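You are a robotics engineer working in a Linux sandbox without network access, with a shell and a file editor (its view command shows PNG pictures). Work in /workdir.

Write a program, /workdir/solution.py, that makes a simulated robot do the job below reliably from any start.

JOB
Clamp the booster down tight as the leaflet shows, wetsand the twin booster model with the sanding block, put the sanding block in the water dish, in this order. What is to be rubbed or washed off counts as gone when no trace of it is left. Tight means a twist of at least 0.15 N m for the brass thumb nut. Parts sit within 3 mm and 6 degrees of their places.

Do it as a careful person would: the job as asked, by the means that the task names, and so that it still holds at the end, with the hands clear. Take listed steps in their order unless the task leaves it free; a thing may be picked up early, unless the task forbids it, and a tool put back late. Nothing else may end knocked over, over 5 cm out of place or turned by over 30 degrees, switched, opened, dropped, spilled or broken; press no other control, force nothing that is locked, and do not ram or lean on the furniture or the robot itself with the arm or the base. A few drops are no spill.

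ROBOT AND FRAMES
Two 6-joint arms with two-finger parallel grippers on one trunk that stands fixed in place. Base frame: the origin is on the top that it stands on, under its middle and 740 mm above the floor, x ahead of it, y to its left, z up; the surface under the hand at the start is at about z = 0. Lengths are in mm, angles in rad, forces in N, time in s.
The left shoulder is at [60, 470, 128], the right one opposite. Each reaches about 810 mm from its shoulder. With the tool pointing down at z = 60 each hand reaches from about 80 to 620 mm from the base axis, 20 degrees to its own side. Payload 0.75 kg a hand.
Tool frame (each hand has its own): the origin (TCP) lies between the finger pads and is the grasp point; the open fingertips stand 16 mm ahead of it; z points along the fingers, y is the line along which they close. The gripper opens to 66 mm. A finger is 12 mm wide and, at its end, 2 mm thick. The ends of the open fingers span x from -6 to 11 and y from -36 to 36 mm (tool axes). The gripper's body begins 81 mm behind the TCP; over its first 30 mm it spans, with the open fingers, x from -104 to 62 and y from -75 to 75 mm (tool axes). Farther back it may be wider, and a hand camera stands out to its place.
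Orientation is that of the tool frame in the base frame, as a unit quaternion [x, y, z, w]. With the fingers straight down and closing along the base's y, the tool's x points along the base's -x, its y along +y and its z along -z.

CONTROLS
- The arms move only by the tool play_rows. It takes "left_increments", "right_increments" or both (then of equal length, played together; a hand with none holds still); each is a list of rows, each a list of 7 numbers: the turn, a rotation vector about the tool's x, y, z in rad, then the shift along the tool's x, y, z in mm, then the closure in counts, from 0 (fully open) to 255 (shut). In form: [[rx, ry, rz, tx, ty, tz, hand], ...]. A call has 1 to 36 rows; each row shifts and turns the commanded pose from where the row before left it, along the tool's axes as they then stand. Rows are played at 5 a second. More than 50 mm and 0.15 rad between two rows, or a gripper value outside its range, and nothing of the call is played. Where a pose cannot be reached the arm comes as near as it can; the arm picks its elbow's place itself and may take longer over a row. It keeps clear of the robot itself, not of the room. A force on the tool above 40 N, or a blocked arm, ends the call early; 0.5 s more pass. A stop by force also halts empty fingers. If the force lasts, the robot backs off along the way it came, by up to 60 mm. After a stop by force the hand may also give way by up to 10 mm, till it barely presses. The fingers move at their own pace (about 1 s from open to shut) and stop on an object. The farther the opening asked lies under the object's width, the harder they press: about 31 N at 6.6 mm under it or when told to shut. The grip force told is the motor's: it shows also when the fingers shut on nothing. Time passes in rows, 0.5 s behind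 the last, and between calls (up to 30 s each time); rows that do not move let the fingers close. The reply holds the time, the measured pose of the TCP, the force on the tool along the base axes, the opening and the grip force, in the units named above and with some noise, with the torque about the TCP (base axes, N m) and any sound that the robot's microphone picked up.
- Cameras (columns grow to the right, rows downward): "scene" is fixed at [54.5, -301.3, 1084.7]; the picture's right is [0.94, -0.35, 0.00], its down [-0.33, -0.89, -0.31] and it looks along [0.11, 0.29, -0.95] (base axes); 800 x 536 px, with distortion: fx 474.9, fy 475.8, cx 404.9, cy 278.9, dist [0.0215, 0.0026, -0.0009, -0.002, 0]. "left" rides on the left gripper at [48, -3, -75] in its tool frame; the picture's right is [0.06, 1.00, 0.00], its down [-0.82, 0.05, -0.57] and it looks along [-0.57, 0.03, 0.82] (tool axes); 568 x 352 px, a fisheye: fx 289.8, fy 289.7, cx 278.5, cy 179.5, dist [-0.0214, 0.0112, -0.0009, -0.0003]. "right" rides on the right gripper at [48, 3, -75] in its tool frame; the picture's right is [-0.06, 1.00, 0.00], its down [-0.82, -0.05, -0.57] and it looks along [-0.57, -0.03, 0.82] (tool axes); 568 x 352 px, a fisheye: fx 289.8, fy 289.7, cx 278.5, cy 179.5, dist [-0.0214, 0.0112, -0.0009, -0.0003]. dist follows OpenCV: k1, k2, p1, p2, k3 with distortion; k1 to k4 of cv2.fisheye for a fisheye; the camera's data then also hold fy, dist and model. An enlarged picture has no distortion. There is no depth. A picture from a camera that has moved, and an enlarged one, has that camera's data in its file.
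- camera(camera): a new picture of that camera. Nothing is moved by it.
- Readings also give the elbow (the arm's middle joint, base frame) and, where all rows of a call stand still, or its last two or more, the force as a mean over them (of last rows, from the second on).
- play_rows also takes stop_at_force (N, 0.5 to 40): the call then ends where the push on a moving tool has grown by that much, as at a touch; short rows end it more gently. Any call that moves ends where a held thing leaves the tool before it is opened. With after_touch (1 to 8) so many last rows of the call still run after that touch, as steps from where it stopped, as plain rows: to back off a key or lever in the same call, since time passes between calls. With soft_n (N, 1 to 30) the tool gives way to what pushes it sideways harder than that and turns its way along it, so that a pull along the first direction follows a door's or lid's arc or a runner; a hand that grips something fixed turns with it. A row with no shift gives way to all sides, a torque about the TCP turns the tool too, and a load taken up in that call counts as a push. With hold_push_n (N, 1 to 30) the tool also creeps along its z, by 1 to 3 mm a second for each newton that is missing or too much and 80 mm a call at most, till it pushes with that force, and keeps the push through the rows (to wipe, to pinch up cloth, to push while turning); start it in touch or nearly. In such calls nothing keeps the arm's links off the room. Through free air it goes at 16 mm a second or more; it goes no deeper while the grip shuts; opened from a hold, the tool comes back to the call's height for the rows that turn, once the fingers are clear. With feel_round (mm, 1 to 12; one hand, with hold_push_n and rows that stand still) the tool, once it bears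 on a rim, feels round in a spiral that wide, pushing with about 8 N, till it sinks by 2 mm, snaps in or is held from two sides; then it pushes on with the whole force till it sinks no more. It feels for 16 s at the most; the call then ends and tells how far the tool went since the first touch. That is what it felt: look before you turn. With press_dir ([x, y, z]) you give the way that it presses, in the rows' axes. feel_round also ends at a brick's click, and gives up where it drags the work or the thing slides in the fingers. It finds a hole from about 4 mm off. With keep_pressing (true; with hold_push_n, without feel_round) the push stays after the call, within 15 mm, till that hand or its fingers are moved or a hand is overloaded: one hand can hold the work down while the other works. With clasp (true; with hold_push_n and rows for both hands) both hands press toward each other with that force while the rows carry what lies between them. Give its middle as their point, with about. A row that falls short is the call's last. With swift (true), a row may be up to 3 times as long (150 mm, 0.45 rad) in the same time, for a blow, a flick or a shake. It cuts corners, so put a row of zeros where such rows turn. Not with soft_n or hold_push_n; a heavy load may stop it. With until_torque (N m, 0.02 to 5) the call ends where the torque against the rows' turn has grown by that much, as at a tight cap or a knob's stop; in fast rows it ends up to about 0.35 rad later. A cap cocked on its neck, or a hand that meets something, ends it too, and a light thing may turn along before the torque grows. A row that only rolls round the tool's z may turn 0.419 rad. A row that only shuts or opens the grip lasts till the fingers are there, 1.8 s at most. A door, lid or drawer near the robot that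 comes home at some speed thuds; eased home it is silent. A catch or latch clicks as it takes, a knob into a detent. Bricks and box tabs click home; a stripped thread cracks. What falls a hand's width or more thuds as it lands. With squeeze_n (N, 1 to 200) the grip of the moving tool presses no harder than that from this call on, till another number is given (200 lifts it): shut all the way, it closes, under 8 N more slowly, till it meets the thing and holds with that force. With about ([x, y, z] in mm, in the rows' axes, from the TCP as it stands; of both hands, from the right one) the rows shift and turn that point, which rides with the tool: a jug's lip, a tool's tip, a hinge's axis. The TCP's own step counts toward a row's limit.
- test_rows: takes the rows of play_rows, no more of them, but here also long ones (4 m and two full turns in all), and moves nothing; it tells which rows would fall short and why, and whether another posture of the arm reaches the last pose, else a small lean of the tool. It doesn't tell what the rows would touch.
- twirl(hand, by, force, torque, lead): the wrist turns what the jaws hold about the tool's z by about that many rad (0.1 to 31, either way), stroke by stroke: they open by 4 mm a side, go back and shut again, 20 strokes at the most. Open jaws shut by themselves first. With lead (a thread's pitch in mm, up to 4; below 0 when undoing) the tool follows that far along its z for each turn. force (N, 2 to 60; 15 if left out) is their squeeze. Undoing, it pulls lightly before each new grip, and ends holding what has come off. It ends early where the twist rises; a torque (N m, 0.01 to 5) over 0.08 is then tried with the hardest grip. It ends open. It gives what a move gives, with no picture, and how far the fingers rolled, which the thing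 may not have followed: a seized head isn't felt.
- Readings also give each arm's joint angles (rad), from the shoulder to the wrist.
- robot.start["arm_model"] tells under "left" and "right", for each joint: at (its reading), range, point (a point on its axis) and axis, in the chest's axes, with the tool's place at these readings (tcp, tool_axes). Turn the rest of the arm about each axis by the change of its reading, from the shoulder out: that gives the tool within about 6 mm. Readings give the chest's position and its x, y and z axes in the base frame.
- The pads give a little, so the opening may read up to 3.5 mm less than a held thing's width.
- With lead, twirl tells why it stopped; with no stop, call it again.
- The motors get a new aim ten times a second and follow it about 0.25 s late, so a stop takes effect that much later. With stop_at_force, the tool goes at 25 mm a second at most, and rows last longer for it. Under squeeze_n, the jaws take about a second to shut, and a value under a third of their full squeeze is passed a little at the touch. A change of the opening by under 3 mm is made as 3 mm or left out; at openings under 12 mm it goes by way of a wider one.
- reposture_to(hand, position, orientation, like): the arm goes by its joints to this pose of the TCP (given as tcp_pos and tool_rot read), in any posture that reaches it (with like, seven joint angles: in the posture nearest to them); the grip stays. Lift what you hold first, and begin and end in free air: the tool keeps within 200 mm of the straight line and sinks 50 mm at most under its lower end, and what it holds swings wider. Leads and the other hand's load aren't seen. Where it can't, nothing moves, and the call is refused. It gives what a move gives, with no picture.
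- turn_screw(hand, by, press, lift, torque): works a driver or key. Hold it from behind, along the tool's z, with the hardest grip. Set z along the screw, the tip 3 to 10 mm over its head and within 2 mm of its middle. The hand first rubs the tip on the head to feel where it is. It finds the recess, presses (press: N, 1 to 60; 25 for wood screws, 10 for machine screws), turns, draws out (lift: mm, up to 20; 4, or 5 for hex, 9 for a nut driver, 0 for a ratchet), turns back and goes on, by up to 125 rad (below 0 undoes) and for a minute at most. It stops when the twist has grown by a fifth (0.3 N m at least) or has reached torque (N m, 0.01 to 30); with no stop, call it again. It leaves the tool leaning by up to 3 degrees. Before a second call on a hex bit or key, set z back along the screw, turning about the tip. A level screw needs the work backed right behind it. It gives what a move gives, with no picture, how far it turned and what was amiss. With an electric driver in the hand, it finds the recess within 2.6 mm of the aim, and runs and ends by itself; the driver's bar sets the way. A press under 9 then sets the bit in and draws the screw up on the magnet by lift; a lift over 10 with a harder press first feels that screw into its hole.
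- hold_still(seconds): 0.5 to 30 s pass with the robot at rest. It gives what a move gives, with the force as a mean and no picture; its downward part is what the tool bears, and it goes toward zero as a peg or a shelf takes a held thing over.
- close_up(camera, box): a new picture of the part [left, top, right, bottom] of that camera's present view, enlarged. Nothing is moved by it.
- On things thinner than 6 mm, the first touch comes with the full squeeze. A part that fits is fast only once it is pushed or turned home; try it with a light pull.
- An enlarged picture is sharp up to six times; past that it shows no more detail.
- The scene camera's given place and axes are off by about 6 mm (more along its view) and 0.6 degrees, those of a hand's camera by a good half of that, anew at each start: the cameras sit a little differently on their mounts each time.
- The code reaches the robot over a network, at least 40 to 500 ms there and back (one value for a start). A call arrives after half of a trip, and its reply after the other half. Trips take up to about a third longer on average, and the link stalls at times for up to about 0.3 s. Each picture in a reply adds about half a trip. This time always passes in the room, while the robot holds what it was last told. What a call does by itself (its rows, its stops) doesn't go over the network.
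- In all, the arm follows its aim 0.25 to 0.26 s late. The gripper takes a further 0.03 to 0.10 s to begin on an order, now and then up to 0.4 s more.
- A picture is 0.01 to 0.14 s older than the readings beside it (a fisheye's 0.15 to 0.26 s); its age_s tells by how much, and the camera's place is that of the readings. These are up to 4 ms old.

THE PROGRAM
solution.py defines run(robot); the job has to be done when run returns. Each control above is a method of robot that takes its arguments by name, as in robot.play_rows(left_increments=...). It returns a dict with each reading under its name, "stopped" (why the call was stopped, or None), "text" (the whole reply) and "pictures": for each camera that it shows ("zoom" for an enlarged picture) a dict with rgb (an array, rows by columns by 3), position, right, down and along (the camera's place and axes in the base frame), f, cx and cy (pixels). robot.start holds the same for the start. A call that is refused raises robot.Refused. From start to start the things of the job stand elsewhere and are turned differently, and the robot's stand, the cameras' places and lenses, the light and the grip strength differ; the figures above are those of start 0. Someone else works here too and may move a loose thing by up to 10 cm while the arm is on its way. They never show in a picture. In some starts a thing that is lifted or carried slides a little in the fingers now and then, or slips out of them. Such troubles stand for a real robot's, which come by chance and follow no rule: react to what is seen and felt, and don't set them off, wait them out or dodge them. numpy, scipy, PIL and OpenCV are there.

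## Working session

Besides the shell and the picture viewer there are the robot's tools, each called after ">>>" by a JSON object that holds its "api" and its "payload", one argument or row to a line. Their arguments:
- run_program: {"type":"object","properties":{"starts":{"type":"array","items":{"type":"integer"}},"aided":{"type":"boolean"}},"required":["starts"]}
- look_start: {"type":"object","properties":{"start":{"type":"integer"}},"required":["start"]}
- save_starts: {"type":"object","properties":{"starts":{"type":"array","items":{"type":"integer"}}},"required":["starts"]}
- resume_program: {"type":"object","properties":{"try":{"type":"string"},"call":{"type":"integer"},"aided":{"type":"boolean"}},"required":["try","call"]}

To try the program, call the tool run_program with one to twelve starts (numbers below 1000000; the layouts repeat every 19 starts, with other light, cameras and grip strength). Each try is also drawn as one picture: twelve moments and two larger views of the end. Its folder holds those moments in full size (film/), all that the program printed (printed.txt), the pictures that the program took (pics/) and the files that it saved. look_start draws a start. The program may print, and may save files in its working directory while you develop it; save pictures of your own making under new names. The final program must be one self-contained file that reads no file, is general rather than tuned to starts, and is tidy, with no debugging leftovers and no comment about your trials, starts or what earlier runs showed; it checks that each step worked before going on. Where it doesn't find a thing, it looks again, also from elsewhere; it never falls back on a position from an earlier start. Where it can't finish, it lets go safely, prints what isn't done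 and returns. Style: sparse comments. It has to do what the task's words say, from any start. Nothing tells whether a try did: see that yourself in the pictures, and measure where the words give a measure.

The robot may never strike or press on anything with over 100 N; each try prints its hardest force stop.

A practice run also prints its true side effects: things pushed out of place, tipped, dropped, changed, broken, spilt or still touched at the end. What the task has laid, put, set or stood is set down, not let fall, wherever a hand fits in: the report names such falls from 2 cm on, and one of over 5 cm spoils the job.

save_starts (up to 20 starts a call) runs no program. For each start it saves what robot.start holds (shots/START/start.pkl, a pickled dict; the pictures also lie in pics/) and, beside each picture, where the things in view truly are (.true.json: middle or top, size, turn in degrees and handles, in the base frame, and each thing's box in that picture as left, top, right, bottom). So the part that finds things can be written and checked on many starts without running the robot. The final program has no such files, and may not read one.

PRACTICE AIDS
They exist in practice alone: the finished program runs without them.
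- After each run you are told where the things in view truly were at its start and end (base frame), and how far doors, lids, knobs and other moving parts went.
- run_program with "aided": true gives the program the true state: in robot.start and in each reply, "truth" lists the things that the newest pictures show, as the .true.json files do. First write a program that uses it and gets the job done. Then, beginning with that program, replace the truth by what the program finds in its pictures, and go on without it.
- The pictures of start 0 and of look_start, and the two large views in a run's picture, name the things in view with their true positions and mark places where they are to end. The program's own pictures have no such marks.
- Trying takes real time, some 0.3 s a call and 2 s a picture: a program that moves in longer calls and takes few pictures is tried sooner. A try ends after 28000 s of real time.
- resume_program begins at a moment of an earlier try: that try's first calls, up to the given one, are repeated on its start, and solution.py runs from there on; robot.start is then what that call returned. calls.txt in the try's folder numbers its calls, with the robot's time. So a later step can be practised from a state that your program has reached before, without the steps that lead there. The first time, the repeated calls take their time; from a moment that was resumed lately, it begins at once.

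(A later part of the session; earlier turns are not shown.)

```bash
cd /workdir && wc -l src/*.py && cat build.py && ls runs | tail -30
```

```text
   199 src/a_geom.py
   108 src/b_shapes.py
    41 src/base0.py
   161 src/c_vision.py
   121 src/d_search.py
    77 src/e_kin.py
   223 src/f_hand.py
   322 src/g_world.py
   268 src/h_cell.py
   225 src/i_handling.py
   219 src/j_job.py
   182 src/k_sanding.py
    32 src/x0.py
    61 src/y_dbg.py
    41 src/z_main.py
  2280 total
import sys,glob,base64,re
args=sys.argv[1:]
final='final' in args
main=next((a for a in args if a.endswith('.py')),'src/z_main.py')
ck=next((a for a in args if a.endswith('.pkl')),None)
parts=[open(f).read() for f in sorted(glob.glob('src/[a-y]_*.py'))]+[open(main).read()]
if final:
    src=''.join(p for p in parts if not p.startswith('#dbgfile'))
    src=''.join(l.replace('#final ','') for l in src.splitlines(True) if '#dbg' not in l)
else:
    src=''.join(parts)
    if ck: src=src.replace('RESUME = None','RESUME = %r'%base64.b64encode(open(ck,'rb').read()).decode())
compile(src,'solution.py','exec');open('solution.py','w').write(src);print(len(src.splitlines()),'lines')
043_start123
043_start130
043_start131
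043_start132
043_start202
043_start222
044_start305
044_start306
044_start307
044_start308
044_start311
044_start312
044_start314
044_start315
044_start316
044_start317
044_start318
044_start319
045_start306
045_start307
045_start308
045_start314
045_start317
045_start318
045_start323
045_start328
045_start329
045_start332
045_start339
045_start340
```

```bash
cd /workdir && cat src/j_job.py
```

```text
# ---------------------------------------------------------------- the job

SEATS = [("saddle", shift(x, 0, SADDLE_SEAT), PIN_TIP if x == 0 else STUD_TIP) for x in (0, -STUD_X, STUD_X)]
SEATS += [("booster", shift(z=BOOSTER_SEAT), 50.0)]
SEATS += [("bar", shift(x, 0, BAR_SEAT), STUD_TIP - 12) for x in (-STUD_X, STUD_X)]
SEATS += [("nut", shift(x, 0, NUT_SEAT), STUD_TIP) for x in (-STUD_X, STUD_X)]
SEATED = {"saddle": (4.3, 4.3), "booster": (6, 7.5), "bar": (5, 7), "nut": (12.5, 13)}
ROLL = 2.4
TIGHT = 0.195
TWIST_PER_RAD = 0.1


def present_twist(nut):
    """The nut's last three twists, each carried on to its present turn, as a mean."""
    turned, twists = np.array([(0, 0)] * 3 + nut.twists)[-3:].T
    return np.mean(twists + TWIST_PER_RAD * np.minimum(nut.turned - turned, 0.6))


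class Job(Handler):
    def sight(self, hand, seat):
        """Finds the plate and the load in one picture."""
        plate = self.world.plate
        hand.load.T = hand.T @ hand.hold
        around = apply(plate.T @ shift(*seat[:2, 3]), list(itertools.product((-75, 75), (-60, 60), (PLATE_TOP,))))
        view = hand.look(np.vstack([around, hand.load.outline()]))
        self.check_hold(hand, view)
        self.observe(hand, plate, view)

    def over(self, hand, seat, height):
        """The tool pose that holds the load over its seat, its underside that high on the plate."""
        return self.world.plate.T @ shift(z=height - seat[2, 3]) @ seat @ inv(hand.hold)

    def line_up(self, hand, seat, entry):
        """Brings the load just over the place where it enters. If it slips from here on, it may fall into its seat."""
        if hand.load.kind == "booster":
            self.travel(hand, self.over(hand, seat, STUD_TIP + 12))
            hand.load.seat = seat
            self.check_hold(hand)
            hand.settle(self.over(hand, seat, STUD_TIP + 4), 0.8)
            if not hand.go_on(self.over(hand, seat, entry + 6), 5, stop_at_force=10):
                raise Mishap("the booster does not pass the studs")
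        else:
            self.travel(hand, self.over(hand, seat, entry + 14))
            hand.load.seat = seat
            self.sight(hand, seat)
            hand.move(self.over(hand, seat, entry + 6), 5)
            self.sight(hand, seat)
        hand.settle(self.over(hand, seat, entry + 3), 0.5)

    def press_home(self, hand, seat):
        """Presses the load down and, unless it is the brittle booster, feels for the way in if it stays high."""
        home, down, kind = self.world.plate.T @ seat, -self.world.plate.T[:3, 2], hand.load.kind
        force, feeling = (3, {}) if kind == "booster" else (5, {"feel_round": 4})
        for number, options in enumerate(({}, {}, feeling, {}, feeling)):
            hand.press(force, 0 if options else self.height_over(hand, home), down, **options)
            dbg('pressed', offset(hand.T @ hand.hold, home) * [1, 1, 1, 57, 57, 57])  #dbg
            if self.height_over(hand, home) < SEATED[kind][number > 1]:
                return
        raise Mishap(f"the {kind} does not go down to its seat")

    def look_at_seat(self, hand, thing, turns=(0,)):
        """The fit of the thing on or over its seat, and whether it is in its place."""
        plate = self.world.plate
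        thing.T = plate.T @ thing.seat
        view = hand.look(thing.outline(6 if len(turns) == 1 else 30))
        view.blockers = self.blockers(view, thing) + [(plate.shape, plate.T, 0.5)]
        starts = [thing.T @ shift(x, y, z) for x, y in ((0, 0), (2, 0), (-2, 0), (0, 2), (0, -2)) for z in (0, 6)]
        fit = best_fit(view, thing.shape, starts, belief((2, 2, 3), 1), thing.T)
        if len(turns) > 1 and fit.score < 0.6:
            starts = sweep(view, thing.shape, [thing.T @ shift(z=z) @ turn(EZ, a * DEG) for a in turns for z in (0, 7, 14)], 5)
            fit = max(fit, best_fit(view, thing.shape, starts or [thing.T], belief(3, 6)), key=lambda fit: fit.score)
        miss = offset(inv(plate.T) @ fit.T, thing.seat)
        dbg_fit(view, thing, fit, 'seat', miss * [1, 1, 1, 57, 57, 57])  #dbg
        near = norm(miss[:2]) < 5 and (thing.kind == "nut" or miss[2] < SEATED[thing.kind][1] + 1.5 and norm(miss[3:]) < 6 * DEG)
        return fit, near and fit.score > (0.35 if thing.kind == "nut" else 0.45)

    def inspect(self, thing, hand=None):
        """The same, and in doubt seen from several sides."""
        looks = [self.look_at_seat(hand, thing)] if hand else []
        point = (self.world.plate.T @ thing.seat)[:3, 3]
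        hand = hand or self.hands[int(point[1] < 0)]
        for goal in self.viewpoints(hand, point, 3):
            if looks and looks[-1][1]:
                break
            self.travel(self.use(hand), goal)
            with contextlib.suppress(Mishap):
                self.observe(hand, self.world.plate)
            looks.append(self.look_at_seat(hand, thing, range(-90, 90, 5)))
        return max(looks, key=lambda look: look[0].score + look[1])

    def sits(self, thing, hand=None):
        """Whether the thing is in its place. If it is not, it counts as loose."""
        fit, good = self.inspect(thing, hand)
        if not good:
            thing.seat, thing.T = None, fit.T
            if fit.score < 0.55:
                raise Mishap(f"the {thing.kind} is not in its place")
        return good

    def regrip(self, hand, nut, rolled):
        """Opens, rolls the wrist back, and shuts again with its axis on the nut's and the fingertips clear of the bar."""
        hand.open(50)
        hand.resync()
        hand.move(moved(hand.T, 9 * EZ), 4)
        hand.roll(rolled - hand.rolled)
        nut.doubt = 5.0
        with contextlib.suppress(Mishap):
            self.observe(hand, nut)
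        up = self.world.plate.T[:3, 2]
        hand.settle(pose(nut.centre + 14 * up, rot(np.cross(up, hand.T[:3, 2])) @ hand.T[:3, :3]), 0.8)
        hand.shut()
        dbg('regrip', (inv(hand.T) @ nut.T)[:3, 3], 'over seat', (inv(self.world.plate.T @ nut.seat) @ nut.T)[:3, 3], hand.force)  #dbg

    def stroke_nut(self, hand, nut, angle, **options):
        """Rolls the wrist by up to that angle, after taking a new grip if it is near its end."""
        way = np.sign(angle)
        if way * hand.rolled > ROLL - 0.3:
            self.regrip(hand, nut, -way * ROLL)
        if abs(hand.gap - hand.grasp.width) > 3:
            raise Mishap("the nut is not between the fingers")
        if nut.turned < 4 and way > 0:
            options.update(hand.pressing(2, -EZ))
        before = hand.rolled
        done = hand.roll(way * min(abs(angle), ROLL - way * before), **options)
        nut.turned += hand.rolled - before
        dbg('nut', round(nut.turned, 1), 'at', hand.T[:3, 3], 'f', hand.force, 'twist %.2f' % hand.twist(), hand.gap)  #dbg
        return done

    def tighten(self, hand, nut):
        """Turns the nut down, in smaller steps as its twist rises. If it jams at the start, it is backed off."""
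        idle, last = [0.04], nut.turned + 64
        self.regrip(hand, nut, -ROLL)
        for _ in range(70):
            snug = max((twist for _, twist in nut.twists[-3:]), default=0) > 0.085
            step = 0.3 if snug else np.clip(34 - nut.turned, 1, 2 * ROLL)
            stopped = not self.stroke_nut(hand, nut, step, until_torque=0.3) and "torque" in (hand.reply["stopped"] or "")
            if nut.turned > 27:
                nut.twists.append((nut.turned, hand.twist() - np.median(idle)))
                dbg('twist', round(present_twist(nut), 3))  #dbg
                nut.tight = stopped or present_twist(nut) > TIGHT
                if nut.tight:
                    return
            elif stopped or hand.twist() > TIGHT + 0.08:
                while nut.turned > -2 and self.stroke_nut(hand, nut, -2 * ROLL):
                    pass
            else:
                idle.append(hand.twist())
            if nut.turned > last:
                break
        raise Mishap("the nut does not get tight")

    def bring(self, kind, seat, entry):
        """Puts the nearest loose thing of the kind on the seat, and gives it and the hand that still grips it."""
        thing = min((t for t in self.world.all(kind) if t.seat is None), key=lambda t: norm(t.centre - self.world.plate.centre))
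        seats = [seat, seat @ HALF_TURN]
        hand, i = self.fetch(thing, [[self.world.plate.T @ s] for s in seats], STUD_TIP + 14 - seat[2, 3])
        self.line_up(hand, seats[i], entry)
        self.press_home(hand, seats[i])
        return thing, hand

    def grip_seated(self, thing, poses):
        ways = self.holds(thing, poses, 20, straight=True)
        hand, grasp = min(ways, key=ways.get, default=(None, None))
        if not hand or not self.grip(hand, thing, grasp):
            raise Mishap(f"no hand reaches the {thing.kind} on its stud")
        return hand

    def grip_again(self, nut):
        nut.T, nut.doubt = self.world.plate.T @ shift(z=3) @ nut.seat, 8.0
        return self.grip_seated(nut, [nut.T])

    def straighten(self, bar, T, nut):
        """Slackens the nut, and turns the bar under it from the pose T back to its seat."""
        hand, slack = self.grip_again(nut), nut.turned - 14
        nut.twists, nut.tight = [], False
        self.regrip(hand, nut, ROLL)
        while nut.turned > slack and self.stroke_nut(hand, nut, -2 * ROLL):
            pass
        self.release(hand, 45)
        bar.T, home = T, self.world.plate.T @ bar.seat
        hand = self.grip_seated(bar, [T, home])
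        for step in between(bar.T, pose(bar.T[:3, 3], home[:3, :3]), 6):
            hand.move(step @ inv(hand.hold), 5)
        self.release(hand, 45)

    def on_seat(self, kind, seat):
        """What an earlier step or attempt has brought to that place."""
        return next((t for t in self.world.all(kind) if t.seat is not None and norm(offset(t.seat, seat)[:2]) < 1), None)

    def fit(self, kind, seat, entry):
        thing = self.on_seat(kind, seat)
        if thing and self.sits(thing):
            return
        for _ in range(3):
            thing, hand = self.bring(kind, seat, entry)
            self.release(hand, 45)
            if self.sits(thing, hand):
                return
        raise Mishap(f"the {kind} does not stay in its place")

    def fasten(self, kind, seat, entry):
        """Screws a nut tight, and sees that the bar under it has not turned along."""
        nut, bar, hand = self.on_seat(kind, seat), self.on_seat("bar", seat), None
        if not (nut and nut.tight):
            if nut and (nut.turned > 4 or self.sits(nut)):
                hand = self.grip_again(nut)
            else:
                nut, hand = self.bring(kind, seat, entry)
                nut.T, hand.load = hand.T @ hand.hold, None
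            self.tighten(hand, nut)
            self.release(hand, 45)
            self.world.plate.doubt = 10.0
            self.observe(hand, self.world.plate)
        fit, good = self.inspect(bar, hand)
        if not good and fit.score > 0.55 and abs(wrap(heading(inv(self.world.plate.T) @ fit.T), np.pi)) > 5 * DEG:
            self.straighten(bar, fit.T, nut)
            raise Mishap("the bar has turned along with the nut")
```

```bash
cd /workdir && cat src/f_hand.py src/i_handling.py
```

```text
# ---------------------------------------------------------------- one arm with its gripper and camera

MOUNTS = {"left": pose((48, -2.93, -74.7), rot(np.array([-28.07, -26.4, 83.62]) * DEG)),
          "right": pose((48, 2.93, -74.7), rot(np.array([-26.84, -28.52, 90.24]) * DEG))}
FINGERS = shift(3.2)
FULL_OPENING = 66.0
FRICTION = np.array([3, 11, 7, 2.5, 4, 4]) * 1e-3
RUN_UP = np.array([14, 22, 16, -16, -20, 16]) * 1e-3
BODY = Shape().box(-104, 62, -75, 75, -190, -81).box(28, 78, -25, 25, -100, -58).done()


class Mishap(Exception):
    """A step did not go as planned."""


@functools.lru_cache
def hand_points(gap):
    """Points on the fingers and the body, in the tool frame."""
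    depth = np.array([0, 4, 9, 15, 22, 30, 42, 56, 75, 97])[:, None, None] / 97
    fingers = [c[:4] + (c[4:] - c[:4]) * depth for c in finger_shape(gap).corners]
    underside = np.stack(np.meshgrid(np.linspace(-104, 62, 7), np.linspace(-75, 75, 7), -81.0), -1)
    return np.vstack([apply(FINGERS, np.reshape(fingers, (-1, 3))), underside.reshape(-1, 3), BODY.points])


def hands_apart(A, gap_a, B, gap_b):
    """The least distance between two hands at the poses A and B."""
    distances = []
    for T, own, other in ((inv(A) @ B, gap_a, gap_b), (inv(B) @ A, gap_b, gap_a)):
        points = apply(T, hand_points(round(other)))
        distances += [BODY.distance(points).min(), finger_shape(round(own)).distance(apply(inv(FINGERS), points)).min()]
    return min(distances)


class Hand:
    """Poses are true ones: the joints' zero errors and the camera's mount are corrected here."""

    def __init__(self, robot, side):
        self.robot, self.side = robot, side
        self.sign = 1 if side == "left" else -1
        self.chain = Chain(robot.start["arm_model"][side], shift(z=robot.start["chest position"][2]))
        self.lens = View(robot.start["pictures"][side])
        self.mount, self.error = MOUNTS[side], np.zeros(6)
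        self.sag, self.way = np.array([0, 4, 0, 0, 2, 0]) * 1e-3, np.zeros(6)
        self.closure = 0
        self.load, self.hold = None, None
        self.note(robot.start)
        self.aim, self.aim_known = self.read, False

    def note(self, reply):
        position, quaternion, angles, self.gap, self.force = (
            reply[f"{self.side}_{key}"] for key in ("tcp_pos", "tool_rot", "joint angles", "finger_gap", "force"))
        self.read = pose(position, Rotation.from_quat(quaternion).as_matrix())
        self.q = self.chain.refine(np.array(angles)[JOINTS], self.read)
        self.reply = reply

    @property
    def T(self):
        return self.chain.forward(self.q + self.error)

    def joints(self, T, slack=3.0, margin=0.02):
        """The joint readings that put the tool at T, or None."""
        if self.chain.slack(T) < slack:
            return None
        q = self.chain.inverse(T) - self.error
        low, high = self.chain.range.T
        return q if (q > low + margin).all() and (q < high - margin).all() and q[4] > 0.1 + margin else None

    def lifted(self, T, height):
        """T raised, and drawn in toward the shoulder as far as the reach asks for."""
        T = moved(T, height * EZ)
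        arm = apply(T, self.chain.wrist) - self.chain.shoulder
        most = np.sqrt(max((self.chain.span - 6) ** 2 - arm[2] ** 2, 0))
        return moved(T, -unit(arm * [1, 1, 0]) * max(norm(arm[:2]) - most, 0))

    def rows_to(self, T):
        """Rows are rounded as the robot rounds them, so that the commanded pose stays known."""
        step = offset(T, self.aim)
        rows = []
        for point in between(self.aim, T, int(max(norm(step[:3]) / 48, norm(step[3:]) / 0.145)) + 1):
            change = inv(self.aim) @ point
            spin, way = rotvec(change).round(3), change[:3, 3].round(1)
            self.aim = self.aim @ pose(way, rot(spin))
            rows.append([*spin.tolist(), *way.tolist(), self.closure])
        return rows

    def command(self, q):
        return self.chain.forward(q - self.sag + FRICTION * self.way)

    def assume_rest(self):
        """After the robot has changed the commanded pose by itself."""
        self.aim, self.aim_known = self.command(self.q), False

    def send(self, rows, **options):
        """Plays the rows. False where they ended early."""
        for i in range(0, len(rows), 36):
            self.note(self.robot.play_rows(**{f"{self.side}_increments": rows[i:i + 36]}, **options))
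            dbg_call(self, options)  #dbg
            early = bool(self.reply["stopped"]) or "short" in self.reply["text"]
            if early or "hold_push_n" in options:
                self.assume_rest()
            if early:
                return False
        return True

    def follow(self, path, free=True, **options):
        """Goes through the joint readings in path, leading each joint by its friction."""
        rows, anchor = [], self.q - 0.003 * self.way
        for q in path:
            anchor = np.clip(anchor, q - 0.003, q + 0.003)
            self.way = (q - anchor) / 0.003
            rows += self.rows_to(self.command(q))
        sliding = ((path[-1] - np.array([self.q] + path)) * self.way).max(0) > 0.012
        done = self.send(rows + self.rows_to(self.aim), **options)
        if done and free:
            self.sag = np.clip(self.sag + 0.7 * (self.q - path[-1]) * sliding, -0.05, 0.05)
        return done

    def path_to(self, goal, step):
        way = offset(goal, self.T)
        count = int(max(norm(way[:3]) / step, norm(way[3:]) / 0.08)) + 1
        path = [self.joints(T, 1, 0) for T in between(self.T, goal, count)]
        if any(q is None for q in path) or np.abs(np.diff([self.q] + path, axis=0)).max() > 0.6:
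            raise Mishap(f"the {self.side} arm cannot go straight there")
        return path

    def go_on(self, goal, step, **options):
        """Goes on in the same direction as before, so with the same lag. False where it was stopped."""
        lag = self.chain.refine(self.q, self.aim) - self.q
        rows = [row for q in self.path_to(goal, step) for row in self.rows_to(self.chain.forward(q + lag))]
        return self.send(rows + self.rows_to(self.aim), **options)

    def stroke(self, strokes):
        """Plays short straight strokes, each given by its poses and a lead. Gives the mean force at their end."""
        rows = []
        for poses, lead in strokes:
            path = [self.joints(T, 1, 0) for T in poses]
            if any(q is None for q in path):
                raise Mishap(f"the {self.side} arm does not reach there")
            self.way = np.clip(self.way + (path[-1] - path[0]) / 0.003, -1, 1)
            aims = [moved(self.command(q), lead) for q in path]
            rows += [row for T in between(self.aim, aims[0], 2) + aims[1:] for row in self.rows_to(T)]
        if not self.send(rows + self.rows_to(self.aim) * 3):
            raise Mishap(f"the {self.side} arm was stopped on its way")
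        return np.array(self.reply.get(f"{self.side}_mean force", self.force))

    def pressing(self, force, way):
        """The options of a call that pushes along the way with that force."""
        ahead = self.chain.forward(self.path_to(moved(self.T, 20 * way), 20)[-1])
        way = self.aim[:3, :3].T @ unit(ahead[:3, 3] - self.chain.forward(self.q)[:3, 3])
        return dict(hold_push_n=force, press_dir=way.tolist())

    def press(self, force, depth, way=-EZ, **options):
        """Creeps along the way, by about that depth, till the tool pushes with that force."""
        return self.send(self.rows_to(self.aim) * min(int(6 + depth / 2.5), 36), **self.pressing(force, way), **options)

    def move(self, goal, step=15.0, free=True, **options):
        if not self.follow(self.path_to(goal, step), free, **options):
            raise Mishap(f"the {self.side} arm was stopped on its way")

    def settle(self, goal, mm=0.6, tries=5):
        """Comes down to the goal from the same side till it is hit: friction spoils small corrections."""
        end = self.joints(goal)
        if end is None:
            raise Mishap(f"the {self.side} arm does not reach there")
        for _ in range(tries):
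            if not self.follow([end - RUN_UP * share for share in (1, 1, 0.6, 0.3, 0.1, 0)]):
                raise Mishap(f"the {self.side} arm was stopped on its way")
            if norm(offset(self.T, goal)[:3] * [1, 1, 0.5]) < mm:
                break
        dbg('settle', _, offset(self.T, goal) * [1, 1, 1, 57, 57, 57])  #dbg

    def resync(self):
        """Makes the commanded pose known again after the robot has changed it by itself."""
        if not self.aim_known:
            self.note(self.robot.reposture_to(
                hand=self.side, position=self.aim[:3, 3].tolist(), like=list(self.reply[f"{self.side}_joint angles"]),
                orientation=Rotation.from_matrix(self.aim[:3, :3]).as_quat().tolist()))
            self.aim_known = True

    def open(self, width):
        self.closure = int(np.clip(255 * (1 - width / FULL_OPENING), 0, 255))
        self.send(self.rows_to(self.aim))

    def shut(self):
        self.closure = 255
        self.send(self.rows_to(self.aim) * 3)

    def roll(self, angle, step=0.41, **options):
        """Turns the last joint alone, clockwise as seen from behind the tool. False where it was stopped."""
        count = int(abs(angle) / step) + 1
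        step = round(float(angle) / count, 3)
        self.aim = self.aim @ turn(EZ, count * step)
        return self.send([[0, 0, step, 0, 0, 0, self.closure]] * count + self.rows_to(self.aim), **options)

    @property
    def rolled(self):
        return -self.sign * self.q[5]

    def twist(self):
        """The torque against a clockwise roll."""
        return -self.read[:3, 2] @ self.reply[f"{self.side}_wrist_torque"]

    def lens_at(self, T):
        """The camera as it would stand with the tool at T."""
        self.lens.T, self.lens.blockers = T @ self.mount, [(finger_shape(round(self.gap)), T @ FINGERS, 1.0)]
        return self.lens

    def look(self, points):
        """An enlarged picture of the part of the camera's view that holds the points."""
        uv = np.clip(self.lens_at(self.T).pixels(points), (50, 0), self.lens.size - (50, 0))
        middle, half = (uv.min(0) + uv.max(0)) / 2, np.maximum(np.ptp(uv, axis=0) / 2 + 6, 120)
        return self.close_up(middle - half, middle + half)

    def close_up(self, low, high):
        view = enlarged(self.robot, self.side, low, high)
        view.q = self.chain.refine(self.q, view.T @ inv(MOUNTS[self.side]))
        view.tool = self.chain.forward(view.q + self.error)
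        view.T = view.tool @ self.mount
        view.blockers = [(finger_shape(round(self.gap)), view.tool @ FINGERS, 1.0)]
        dbg_view(view, self.gap)  #dbg
        return view


# ---------------------------------------------------------------- taking, carrying and setting down

HALF_TURN = turn(EZ, np.pi)


class Handler(Cell):
    def reach_cost(self, hand, T, grasp, above):
        """What speaks against holding a thing at T and coming from so high above; inf if it cannot be done."""
        tool = T @ grasp.T
        slack = hand.chain.slack(moved(tool, above * EZ))
        return grasp.cost + max(30 - slack, 0) / 8 if slack > 7 and slope(-tool[:3, 2]) < 37 * DEG else np.inf

    def pose_cost(self, hand, thing, T, grasp, above, opening):
        tool, cost = T @ grasp.T, self.reach_cost(hand, T, grasp, above)
        joints = [hand.joints(moved(tool, h * EZ), 7, 0.1) for h in (0, above)] if cost < np.inf else [None]
        if any(q is None for q in joints) or np.abs(joints[0] - joints[1]).max() > 1.0:
            return np.inf
        if norm(np.linspace(hand.chain.shoulder, apply(tool, hand.chain.wrist), 30)[:, :2]).min() < 75:
            return np.inf
        room = min(self.world.clearance(moved(tool, h * EZ), opening, [thing]) for h in (0, 12))
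        return cost + max(9 - room, 0) / 2 + max(abs(joints[0][5]) - 2.4, 0) if room > 2 else np.inf

    def holds(self, thing, poses, above, straight=False):
        """All ways to hold the thing at each of the poses, as {(hand, grasp): cost}."""
        costs = {(hand, grasp): max(self.pose_cost(hand, thing, T, grasp, above, grasp.opening) for T in poses)
                 for hand in self.hands for grasp in GRASPS[thing.kind] if not (straight and grasp.pitch)}
        return {way: cost for way, cost in costs.items() if cost < np.inf}

    def spot_between(self, thing, givers, takers):
        """A free level place where one of the givers can set the thing down and one of the takers can take it."""
        turns = [0] if thing.kind == "nut" else range(0, 360, 15)
        spots = []
        for x, y, angle in itertools.product(range(100, 480, 20), range(-300, 301, 20), turns):
            T = pose((x, y, 0), rot(EZ * angle * DEG))
            T[2, 3] = self.world.ground(T[:3, 3])
            cost = sum(min(base + self.reach_cost(hand, T, grasp, 25) for (hand, grasp), base in ways[:12])
                       for ways in (givers, takers))
            if cost < np.inf:
                spots.append((cost + norm(T[:3, 3] - thing.T[:3, 3]) / 400, T))
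        for _, T in sorted(spots, key=lambda item: item[0]):
            if self.world.room_for(thing, T):
                best = [next((way for way, _ in ways[:12] if self.pose_cost(way[0], thing, T, way[1], 25, way[1].opening + 6) < np.inf), None)
                        for ways in (givers, takers)]
                if all(best):
                    return (*best[0], T)
        raise Mishap(f"there is no place to hand the {thing.kind} over")

    def grip(self, hand, thing, grasp):
        """Shuts the fingers on the thing. False where it turns out to lie so that the grasp cannot be had."""
        self.use(hand).open(grasp.opening)
        for _ in range(3):
            self.travel(hand, hand.lifted(thing.T @ grasp.T, 55))
            change = self.observe(hand, thing)
            if norm(change[3:]) > 2 or self.pose_cost(hand, thing, thing.T, grasp, 20, grasp.opening) == np.inf:
                return False
            if norm(change[:3]) < 12:
                break
        hand.move(moved(thing.T @ grasp.T, 30 * EZ))
        if norm(self.observe(hand, thing)[3:]) > 2 or self.reach_cost(hand, thing.T, grasp, 0) == np.inf:
            return False
        fingers = apply(thing.T @ grasp.T, hand_points(round(grasp.opening)))
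        over_board = fingers[self.world.board.beside(fingers) < 8, 2].min(initial=np.inf) - BOARD_TOP
        goal = moved(thing.T @ grasp.T, max(2.5 - over_board, 0) * EZ)
        hand.move(moved(goal, 20 * EZ), 5)
        hand.settle(moved(goal, 20 * EZ), 1.0)
        if not hand.go_on(moved(goal, 2 * EZ), 4, stop_at_force=12):
            raise Mishap(f"the fingers met something beside the {thing.kind}")
        for _ in range(2):
            if hand.T[2, 3] > goal[2, 3] + 1.5:
                hand.go_on(moved(hand.T, (goal[2, 3] + 0.8 - hand.T[2, 3]) * EZ), 2)
        hand.shut()
        dbg('shut', hand.gap, hand.reply[hand.side + '_grip_force'], offset(hand.T, goal)[:3])  #dbg
        hand.grasp, hand.hold = grasp, inv(goal) @ thing.T
        return True

    def pick(self, hand, thing, grasp):
        if not self.grip(hand, thing, grasp):
            return False
        hand.load = thing
        hand.move(moved(hand.T, 20 * EZ), 7)
        hand.move(hand.lifted(hand.T, 30))
        self.check_hold(hand)
        return True

    def height_over(self, hand, T):
        return (inv(T) @ hand.T @ hand.hold)[2, 3]

    def release(self, hand, rise):
        here = hand.T
        if hand.load:
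            hand.load.T, hand.load.doubt = here @ hand.hold, 4.0
        hand.open(hand.grasp.opening)
        hand.load = None
        dbg('opened', offset(hand.T, here)[:3])  #dbg
        hand.resync()
        dbg('resynced', offset(hand.T, here)[:3])  #dbg
        for height in (8, rise):
            hand.move(moved(here, height * EZ), 2 + height / 6)
            dbg('rose', offset(hand.T, moved(here, height * EZ))[:3])  #dbg

    def set_down(self, hand, T):
        hand.load.seat = None
        self.travel(hand, moved(T @ inv(hand.hold), 22 * EZ))
        with contextlib.suppress(Mishap):
            self.check_hold(hand)
        hand.move(moved(T @ inv(hand.hold), 6 * EZ), 5)
        hand.press(3, 10)
        dbg('set down, above by', self.height_over(hand, T))  #dbg
        self.release(hand, 22)

    def meeting(self, thing, givers):
        """One of the givers, the other hand's upright grasp, and a pose in mid-air where both can hold the thing."""
        pairs = []
        for ((giver, first), cost), second in itertools.product(givers, (g for g in GRASPS[thing.kind] if g.upright)):
            room = hands_apart(first.T, first.opening, second.T, second.opening)
            if room > 3 and -0.75 < first.T[:3, 2] @ second.T[:3, 2]:
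                pairs.append((cost + second.cost + max(14 - room, 0), giver, first, second))
        spots = np.array(list(itertools.product((260, 320), range(-120, 121, 60), (185,))))
        spots = spots[np.argsort(-self.world.plate.beside(spots))]
        for _, giver, first, second in sorted(pairs, key=lambda item: item[0]):
            up, out = unit(-first.T[:3, 2] - second.T[:3, 2]), giver.sign * unit(second.T[:3, 2] - first.T[:3, 2])
            for spot, angle in itertools.product(spots, (0, 20, -20)):
                T = pose(spot, rot(EZ * angle * DEG) @ [np.cross(out, up), out, up]) @ pose(-thing.shape.centre)
                ways = [(hand, T @ grasp.T @ shift(z=-back)) for back in (0, 100)
                        for hand, grasp in ((giver, first), (self.other(giver), second))]
                joints = [hand.joints(tool, 30, 0.3) for hand, tool in ways]
                if all(q is not None and abs(q[3]) < 1.6 for q in joints) and all(
                        self.world.clearance(tool, FULL_OPENING, [thing]) > 15 for _, tool in ways):
                    dbg('meeting', thing.kind, giver.side, first.pitch, second.pitch, second.T[:3, 3], round(_, 1), spot, angle, np.array(joints).round(1).tolist())  #dbg
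                    return giver, first, second, T
        raise Mishap(f"the hands cannot turn the {thing.kind} upright")

    def turn_upright(self, thing, givers):
        """One hand holds the thing up, the other takes it by its top and sets it down."""
        giver, first, second, T = self.meeting(thing, givers)
        if not self.pick(giver, thing, first):
            return
        taker = self.other(giver)
        taker.open(second.opening)
        self.travel(giver, T @ first.T)
        self.check_hold(giver)
        thing.doubt = 10.0
        self.travel(taker, thing.T @ second.T @ shift(z=-100))
        try:
            for back in (55, 32):
                taker.move(thing.T @ second.T @ shift(z=-back), 10)
                self.observe(taker, thing)
            for back in (16, 0):
                taker.move(thing.T @ second.T @ shift(z=-back), 3, stop_at_force=15)
                dbg('taker', offset(taker.T, thing.T @ second.T @ shift(z=-back)) * [1, 1, 1, 57, 57, 57])  #dbg
            taker.shut()
            dbg('taken', taker.gap, taker.force, giver.gap, giver.force)  #dbg
            if abs(taker.gap - second.width) > 4.5:
                raise Mishap(f"the {thing.kind} was not handed over")
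            giver.load, taker.load, taker.grasp, taker.hold = None, thing, second, inv(second.T)
        finally:
            hand, grasp = (taker, second) if giver.load else (giver, first)
            hand.open(grasp.opening)
            hand.move(hand.T @ shift(z=-100), 8)
            self.park(hand, 0)
        self.check_hold(taker)
        self.put_aside(taker)

    def preview(self, hand, T):
        """The empty hand finds the plate from where its load is going to hide it."""
        self.use(hand).open(FULL_OPENING)
        self.travel(hand, T)
        self.observe(hand, self.world.plate)

    def fetch(self, thing, targets, above):
        """Takes the thing so that it can go to all poses of one of the targets, handing it over if need be."""
        ends = [self.holds(thing, poses, above, thing.kind == "nut") for poses in targets]
        for _ in range(6):
            starts = self.holds(thing, [thing.T], 20)
            direct = [(starts[way] + cost, way, i) for i, end in enumerate(ends) for way, cost in end.items() if way in starts]
            takers = sorted((item for end in ends for item in end.items()), key=lambda item: item[1])
            givers = sorted(starts.items(), key=lambda item: item[1])
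            if not takers or not givers:
                break
            if direct:
                _, (hand, grasp), i = min(direct, key=lambda item: item[0])
                dbg('direct', thing.kind, hand.side, grasp.pitch, _)  #dbg
                if thing.kind == "booster":
                    self.preview(hand, moved(targets[i][0] @ grasp.T, above * EZ))
                if self.pick(hand, thing, grasp):
                    return hand, i
            elif thing.T[2, 2] < 0.7:
                self.turn_upright(thing, givers)
            else:
                hand, grasp, T = self.spot_between(thing, givers, takers)
                dbg('via', thing.kind, hand.side, grasp.pitch, fmt(T))  #dbg
                if self.pick(hand, thing, grasp):
                    self.set_down(hand, T)
        raise Mishap(f"no hand can bring the {thing.kind} to its place")

    def put_aside(self, hand):
        """Sets the load down at the nearest free place."""
        thing, grasp = hand.load, hand.grasp
        rest = next(T for T in RESTS[thing.kind] if slope(-(T @ grasp.T)[:3, 2]) < 35 * DEG)
        spots = [pose((x, y, 0), rot(EZ * a * DEG)) @ rest
                 for x, y, a in itertools.product(range(110, 480, 25), range(-400, 401, 25), range(0, 360, 45))]
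        here = hand.T @ hand.hold
        for T in sorted(spots, key=lambda T: norm(offset(T, here) * [1, 1, 0, 40, 40, 40])):
            T = moved(T, self.world.ground(T[:3, 3]) * EZ)
            if self.world.room_for(thing, T) and self.pose_cost(hand, thing, T, grasp, 25, grasp.opening + 6) < grasp.cost + 2:
                return self.set_down(hand, T)
        raise Mishap(f"there is no place to put the {thing.kind} down")

    def free_hands(self):
        """Gets both hands empty and up into free air. A hand that is low over the plate may have shifted it."""
        for hand in self.hands:
            hand.send(hand.rows_to(hand.aim))
            for plate in self.world.all("plate"):
                if plate.beside(hand.T[:3, 3]) < 20 and hand.T[2, 3] < 135:
                    plate.doubt = max(plate.doubt, 35.0)
            if hand.load and hand.gap < hand.grasp.width - 9:
                hand.load.doubt, hand.load = LOST, None
            if not hand.load and hand.closure == 255:
                hand.open(hand.gap + 12)
            hand.move(hand.chain.forward(self.raised(hand, hand.q) + hand.error), 8, free=False)
        for hand in self.hands:
            if hand.load:
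                self.put_aside(hand)
```

```bash
cd /workdir && cat src/k_sanding.py src/y_dbg.py src/z_main.py; cat lg.sh
```

```text
# ---------------------------------------------------------------- wet sanding

ZONES = [(y, ends) for y in (TUBE_Y, -TUBE_Y) for ends in ((-40, -8), (22, 44))]
LIGHT_PUSH = 3.7
RUBBING = 3600.0  # push times way for each zone, in N mm


def grain(view, booster):
    """The fine pattern on top of both tubes, unrolled at 3 px a mm, without their seams."""
    strips, seen = unrolled(view, tube_tops(booster, np.arange(-65 * 3, 73 * 3) / 3, np.arange(-30, 31) / 3 / TUBE_R))
    for strip, mask in zip(strips, seen):
        strip[:] = cv2.GaussianBlur(strip, (0, 0), 0.9) - cv2.GaussianBlur(strip, (0, 0), 4.5)
        strip -= cv2.blur(strip, (36, 1))
        seams = strip[9:-9].mean(0)
        strip[:] = (strip - seams) * mask * ~ndimage.binary_dilation(np.abs(seams) > 0.02, iterations=6)
    return strips.astype(np.float32)


def traces(before, after):
    """For five stretches of each tube, the share of its first specks that is still there."""
    found, full = np.zeros((2, 2, 5))
    for tube, k in np.ndindex(full.shape):
        first, second = before[:, tube, 9:-9, 12 + 78 * k:90 + 78 * k]
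        match = cv2.matchTemplate(after[:, tube, :, 78 * k:102 + 78 * k].mean(0), (first + second) / 2, cv2.TM_CCORR)
        found[tube, k], full[tube, k] = match.max(), (first * second).sum()
    dbg('specks', full.round(2).tolist())  #dbg
    return found / np.maximum(full, 0.4 * np.abs(full).mean() + 1e-6)


class Sander(Job):
    def __init__(self, robot):
        super().__init__(robot)
        self.specks, self.due, self.rounds = None, dict.fromkeys(ZONES, RUBBING), 0
        self.facing, self.touch_height = np.eye(4), 4.0

    def photograph(self):
        """Two pictures of the tubes' grain, by the hand that can look most squarely down on them."""
        booster = self.world.all("booster")[0]
        tops = tube_tops(booster.T, np.linspace(-62, 70, 5), [0]).reshape(-1, 3)

        def squareness(way):
            lens = way[0].lens_at(way[1])
            return (unit(lens.T[:3, 3] - tops)[:, 2] * lens.inside(lens.pixels(tops), 25) * ~lens.hidden(tops)).min()

        for hand in self.hands:
            hand.open(FULL_OPENING)
        spots = [pose(booster.centre * [1, 1, 0], rot(EZ * bearing * DEG)) @ pose((-back, 0, height), DOWN)
                 for bearing, back, height in itertools.product(range(0, 360, 15), range(-10, 200, 30), (150, 190))]
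        ways = sorted(((hand, T) for hand in self.hands for T in spots if hand.joints(T, 15, 0.2) is not None), key=squareness)
        hand, goal = next(way for way in ways[::-1] if self.world.clearance(way[1], FULL_OPENING) > 15)
        self.travel(self.use(hand), goal)
        fit = self.find(hand.look(booster.outline(4)), booster)
        if fit.score < 0.35:
            raise Mishap("the booster is not where it was seen")
        views = [hand.look(tube_tops(fit.T, (-68, 76), (-1, 1)).reshape(-1, 3)) for _ in range(2)]
        dbg_snap(views, booster.T, fit.T); dbg('photo', hand.side, squareness((hand, goal)))  #dbg
        return np.array([grain(view, fit.T) for view in views])

    def on_tube(self, x, y, height=0.0):
        """The block's pose on a tube, a little to the outside to clear the struts between them."""
        return self.world.all("booster")[0].T @ shift(x, y + 2 * np.sign(y), 2 * TUBE_R + height)

    def take_block(self):
        block = self.world.all("block")[0]
        for hand in self.hands:
            if hand.load is block:
                self.check_hold(hand)
                if norm(offset(hand.hold, inv(hand.grasp.T)) * [1, 1, 1, 20, 20, 20]) < 6:
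                    return hand
                self.put_aside(hand)
        facings, poses = [np.eye(4), HALF_TURN], [self.on_tube(x, y) for y, ends in ZONES for x in ends]
        poses.append(pose(self.world.all("dish")[0].T[:3, 3] + 45 * EZ, poses[0][:3, :3]))
        hand, i = self.fetch(block, [[T @ facing for T in poses] for facing in facings], 30)
        self.facing = facings[i]
        return hand

    def in_dish(self, hand):
        """The block's pose on the dish's floor that suits the wrist best."""
        floor = self.world.all("dish")[0].T @ shift(z=DISH_FLOOR)
        poses = [floor @ turn(EZ, a * DEG) for a in range(0, 360, 10)]
        joints = [hand.joints(moved(T @ inv(hand.hold), 70 * EZ), 7, 0.2) for T in poses]
        ways = [(abs(q[5] - hand.q[5]), T) for q, T in zip(joints, poses) if q is not None]
        if not ways:
            raise Mishap(f"the {hand.side} arm does not reach the dish")
        return min(ways, key=lambda item: item[0])[1]

    def over_dish(self, hand):
        dish = self.world.all("dish")[0]
        self.travel(self.use(hand), moved(self.in_dish(hand) @ inv(hand.hold), 70 * EZ))
        view = hand.look(np.vstack([dish.outline(dish.doubt), apply(hand.T @ hand.hold, hand.load.shape.points)]))
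        self.check_hold(hand, view)
        self.observe(hand, dish, view)
        goal = self.in_dish(hand)
        hand.move(moved(goal @ inv(hand.hold), 40 * EZ), 10)
        return goal

    def dip(self, hand):
        goal = self.over_dish(hand) @ inv(hand.hold)
        hand.move(moved(goal, 3 * EZ), 8)
        self.robot.hold_still(seconds=1)
        hand.move(moved(goal, 45 * EZ), 8)

    def rub(self, hand, zone):
        """Short strokes, their height steered by how much more the tool bears than on the same stroke in free air."""
        (y, ends), push, due = zone, LIGHT_PUSH, self.due[zone]

        def tool(x, aside=0.0, height=0.0):
            return self.on_tube(x, y + aside, height) @ self.facing @ inv(hand.hold)

        self.travel(hand, tool(np.mean(ends), height=45))
        self.sight(hand, np.eye(4))
        inward = unit((hand.chain.shoulder - hand.T[:3, 3]) * [1, 1, 0]) @ self.on_tube(0, 0)[:3, :3]
        # The slant keeps shoulder and elbow sliding, so that their friction is the same on each stroke.
        track = np.linspace(*(ends if inward[0] > 0 else ends[::-1]), 6), np.linspace(-4, 4, 6) * inward[1]
        poses = [tool(*spot) for spot in zip(*track)]
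        # Pushed away from the shoulder, the block tends to dig in.
        strokes, pushes, gains = (poses, poses[::-1]), (push, push - 1), (0.4, 0.2)
        clear = (self.touch_height + 5) * EZ
        hand.move(moved(poses[0], clear + 2 * EZ), 7)
        leads, idle, bears = np.tile(clear + EZ, (2, 1)), np.zeros(2), np.zeros(2)
        for number in range(100):
            way = number % 2
            order = [way, 1 - way, way] if due - self.due[zone] > 500 and bears.max() < push + 2 else [way]
            force = hand.stroke([(strokes[k], leads[k]) for k in order])[2]
            miss = offset(strokes[way][-1], hand.T)[:3]
            if number < 6:
                leads[way] += 0.7 * (miss + clear)
                idle[way] = force if number < 4 else (force + idle[way]) / 2
                continue
            bears[way] = force - idle[way]
            leads[way, :2] = np.clip(leads[way, :2] + 0.4 * miss[:2], -12, 12)
            if bears.max() < 1:
                leads[:, 2] -= 0.6
            else:
                leads[way, 2] += np.clip(gains[way] * (bears[way] - pushes[way]), -1, 3)
                self.due[zone] -= np.clip(bears[order], 0, push).sum() * np.ptp(ends)
            dbg('rub', number, len(order), 'bears %.1f' % bears[way], 'miss', miss, 'lead', leads[way], round(self.due[zone]))  #dbg
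            if miss[2] > 8 or self.due[zone] <= 0:
                break
        hand.move(moved(hand.T, 25 * EZ), 8, free=False)
        if self.due[zone] > 0:
            self.touch_height = 4.0
            raise Mishap("the block does not bear on the tube")
        self.touch_height = max(-miss[2], 0)

    def sand(self):
        """Too much rubbing wears through the primer, so only stretches with specks left get a little more."""
        if self.specks is None:
            self.specks = self.photograph()
        for self.rounds in range(self.rounds, 3):
            for zone in ZONES:
                if self.due[zone] > 0:
                    hand = self.take_block()
                    self.dip(hand)
                    self.rub(hand, zone)
                    checkpoint(self, 'zone')  #dbg
            self.leave_block()
            left = traces(self.specks, self.photograph())
            dbg('traces', (100 * left).round().tolist())  #dbg
            specked = left[:, [[0, 1, 2], [2, 3, 4]]].max(-1).ravel() > 0.45
            if not specked.any():
                return
            self.due = dict(zip(ZONES, specked * RUBBING / 4))
        print("Not done: specks may be left on the booster")

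    def block_in_dish(self):
        block, dish = self.world.all("block")[0], self.world.all("dish")[0]
        return norm((block.centre - dish.centre)[:2]) < 28

    def leave_block(self):
        if any(hand.load for hand in self.hands) or not self.block_in_dish():
            hand = self.take_block()
            block, goal = hand.load, self.over_dish(hand)
            hand.move(moved(goal @ inv(hand.hold), 6 * EZ), 6)
            hand.press(2, 10)
            dbg('in dish, above by', self.height_over(hand, goal))  #dbg
            self.release(hand, 60)
            self.observe(hand, block)
        if not self.block_in_dish():
            raise Mishap("the block is not in the dish")
#dbgfile
import pickle, time, base64
np.set_printoptions(precision=1, suppress=True, linewidth=220)
DBG = dict(calls=0, pics=0, fits=[], job=None, verbose=False, t=0)
def dbg(*a): print(f"[{DBG['calls']}]", *a, file=LOGFILE, flush=True)
LOGFILE = open('log.txt', 'w')
def fmt(T): return f"{T[:3,3]} ypr{Rotation.from_matrix(T[:3,:3]).as_euler('ZYX',degrees=True)}"
def dbg_call(hand, options):
    r = hand.reply
    if r['stopped'] or 'short' in r['text'] or DBG['verbose'] or set(options) - {'until_torque'}:
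        extra = [l for l in r['text'].split('\n') if not l.startswith(('t:', 'left_', 'right_', 'chest', 'stops so')) and 'joints allow' not in l]
        if not getattr(hand, 'quiet', 0): dbg(hand.side[0], {k: v for k, v in options.items() if k != 'press_dir'}, 'at', hand.T[:3, 3], 'f', hand.force, 'gap', hand.gap, ' '.join(extra)[:330])
def dbg_view(view, gap=0): view.call = DBG['calls']; view.gap = round(gap)
def dbg_fit(view, thing, fit, *more):
    DBG['fits'].append(dict(call=getattr(view, 'call', DBG['calls']), kind=thing.kind, cam=view.T.copy(), T=fit.T, guess=thing.T.copy(), score=fit.score, tool=getattr(view, 'tool', None), gap=getattr(view, 'gap', 14), blockers=[(next((k for k, s in SHAPES.items() if s is b[0]), None), b[1]) for b in view.blockers]))
    dbg('fit', thing.kind, f'{fit.score:.2f}/{fit.sight:.2f}', *(more or (fmt(fit.T), 'moved', offset(fit.T, thing.T)[:3])))
class Counted:
    def __init__(s, robot): s.r = robot; s.start = robot.start; s.Refused = robot.Refused
    def __getattr__(s, name):
        def call(**kw):
            DBG['calls'] += 1
            out = getattr(s.r, name)(**kw); DBG['t'] = out.get('t', DBG['t'])
            if 'truth' in out: DBG['truth'] = out['truth']
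            return out
        return call
KINDS = {'cradle plate': 'plate', 'twin booster model': 'booster', 'blue saddle': 'saddle', 'orange clamp bar': 'bar', 'brass thumb nut': 'nut', 'sanding block': 'block', 'water dish': 'dish', 'sanding board': 'board'}
def truth_world(world, truth):
    world.things = []
    for t in truth:
        if t['name'] in KINDS:
            th = Thing(KINDS[t['name']], pose((*t['centre'][:2], t['centre'][2] - SHAPES[KINDS[t['name']]].centre[2]), rot(EZ * t['yaw'] * DEG)), 8.0)
            if th.kind == 'board': world.board = th
            else: world.things.append(th)
def checkpoint(job, name):
    w = job.world
    keep = lambda o, skip: {k: v for k, v in vars(o).items() if k not in skip}
    state = dict(calls=DBG['calls'], name=name, board=w.board.T, things=[keep(t, ('shape',)) for t in w.things], job=keep(job, ('robot', 'world', 'hands', 'scene_lens')),
                 start={k: v for k, v in job.robot.start.items() if k in ('arm_model', 'chest position')}, lens={k: {**p, 'rgb': np.zeros((*p['rgb'].shape[:2], 0))} for k, p in job.robot.start['pictures'].items()},
                 hands=[dict(keep(h, ('robot', 'chain', 'lens', 'load', 'grasp', 'reply')), load=w.things.index(h.load) if h.load else None, grasp=vars(h.grasp) if h.load else None) for h in job.hands])
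    pickle.dump(state, open(f"ck_{DBG['calls']}.pkl", 'wb')); dbg('CHECKPOINT', name, 't', DBG['t'], 'cpu', round(time.process_time()))
def restore(robot, make):
    state = pickle.loads(base64.b64decode(RESUME))
    robot.start = {**robot.start, **state['start'], 'pictures': state['lens']}
    job = make(robot); w = job.world; DBG['calls'] = state['calls']
    w.board = Thing('board', state['board'])
    for d in state['things']:
        t = Thing(d['kind'], d['T']); vars(t).update(d); w.things.append(t)
    vars(job).update(state['job'])
    if 'zones' in state['job']: job.specks = None
    if 'calibrated' not in state['job']: job.calibrated = True; job.done -= 1
    for h, d in zip(job.hands, state['hands']):
        vars(h).update(d); h.load = w.things[d['load']] if d['load'] is not None else None
        if h.load: h.grasp = Grasp((0, 0, 0), EX, 0); vars(h.grasp).update(d['grasp'])
    return job
def dbg_snap(views, T, fitted): pickle.dump(([dict(rgb=v.rgb, T=v.T, f=v.f, c=v.c) for v in views], T, fitted), open(f"snap_{DBG['calls']}.pkl", 'wb'))
def dbg_trouble(name, trouble):
    import traceback
    dbg('MISHAP', name, repr(trouble), '' if isinstance(trouble, Mishap) else traceback.format_exc()[-600:])
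    pickle.dump(DBG['fits'], open('fits.pkl', 'wb'))
def dbg_end(): pickle.dump(DBG['fits'], open('fits.pkl', 'wb')); dbg('END t', DBG['t'], 'cpu', round(time.process_time()))
RESUME = None


# ---------------------------------------------------------------- the whole job

def attempt(job, name, step):
    """Does the step. After a mishap it frees the hands, looks again and tries again."""
    for number in range(8):
        try:
            if number:
                job.free_hands()
            if not job.calibrated:
                job.get_bearings()
            if number or job.world.missing():
                job.survey(afresh=number in (3, 5, 7), close=number in (3, 4, 7))
                if not number: checkpoint(job, 'survey')  #dbg
            step()
            return True
        except Exception as trouble:
            print(f"{name}: {trouble}")
            dbg_trouble(name, trouble)  #dbg
    return False


def run(robot):
    robot = Counted(robot)  #dbg
    job = Sander(robot) if not RESUME else restore(robot, Sander)  #dbg
    #final job = Sander(robot)
    steps = [(f"fitting a {kind}", functools.partial(job.fasten if kind == "nut" else job.fit, kind, seat, entry))
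             for kind, seat, entry in SEATS]
    steps += [("sanding", job.sand), ("putting the block in the dish", job.leave_block)]
    for number, (name, step) in enumerate(steps):
        if number < getattr(job, 'done', 0): continue  #dbg
        if not attempt(job, name, step):
            print("Not done:", "; ".join(name for name, _ in steps[number:]))
            break
        job.done = number + 1; checkpoint(job, name)  #dbg
    for hand in job.hands:
            job.free_hands()
            job.park(hand, 0)
    dbg_end()  #dbg
#!/bin/bash
grep -v -E "candidate|survey|adjust|tips" runs/$1*/log.txt | sed -E 's/ypr//; s/ +/ /g; s/the commanded pose now.*//; s/\[ /[/g' | grep -v -E "${2:-zzzz}" | cut -c1-${3:-180}
```

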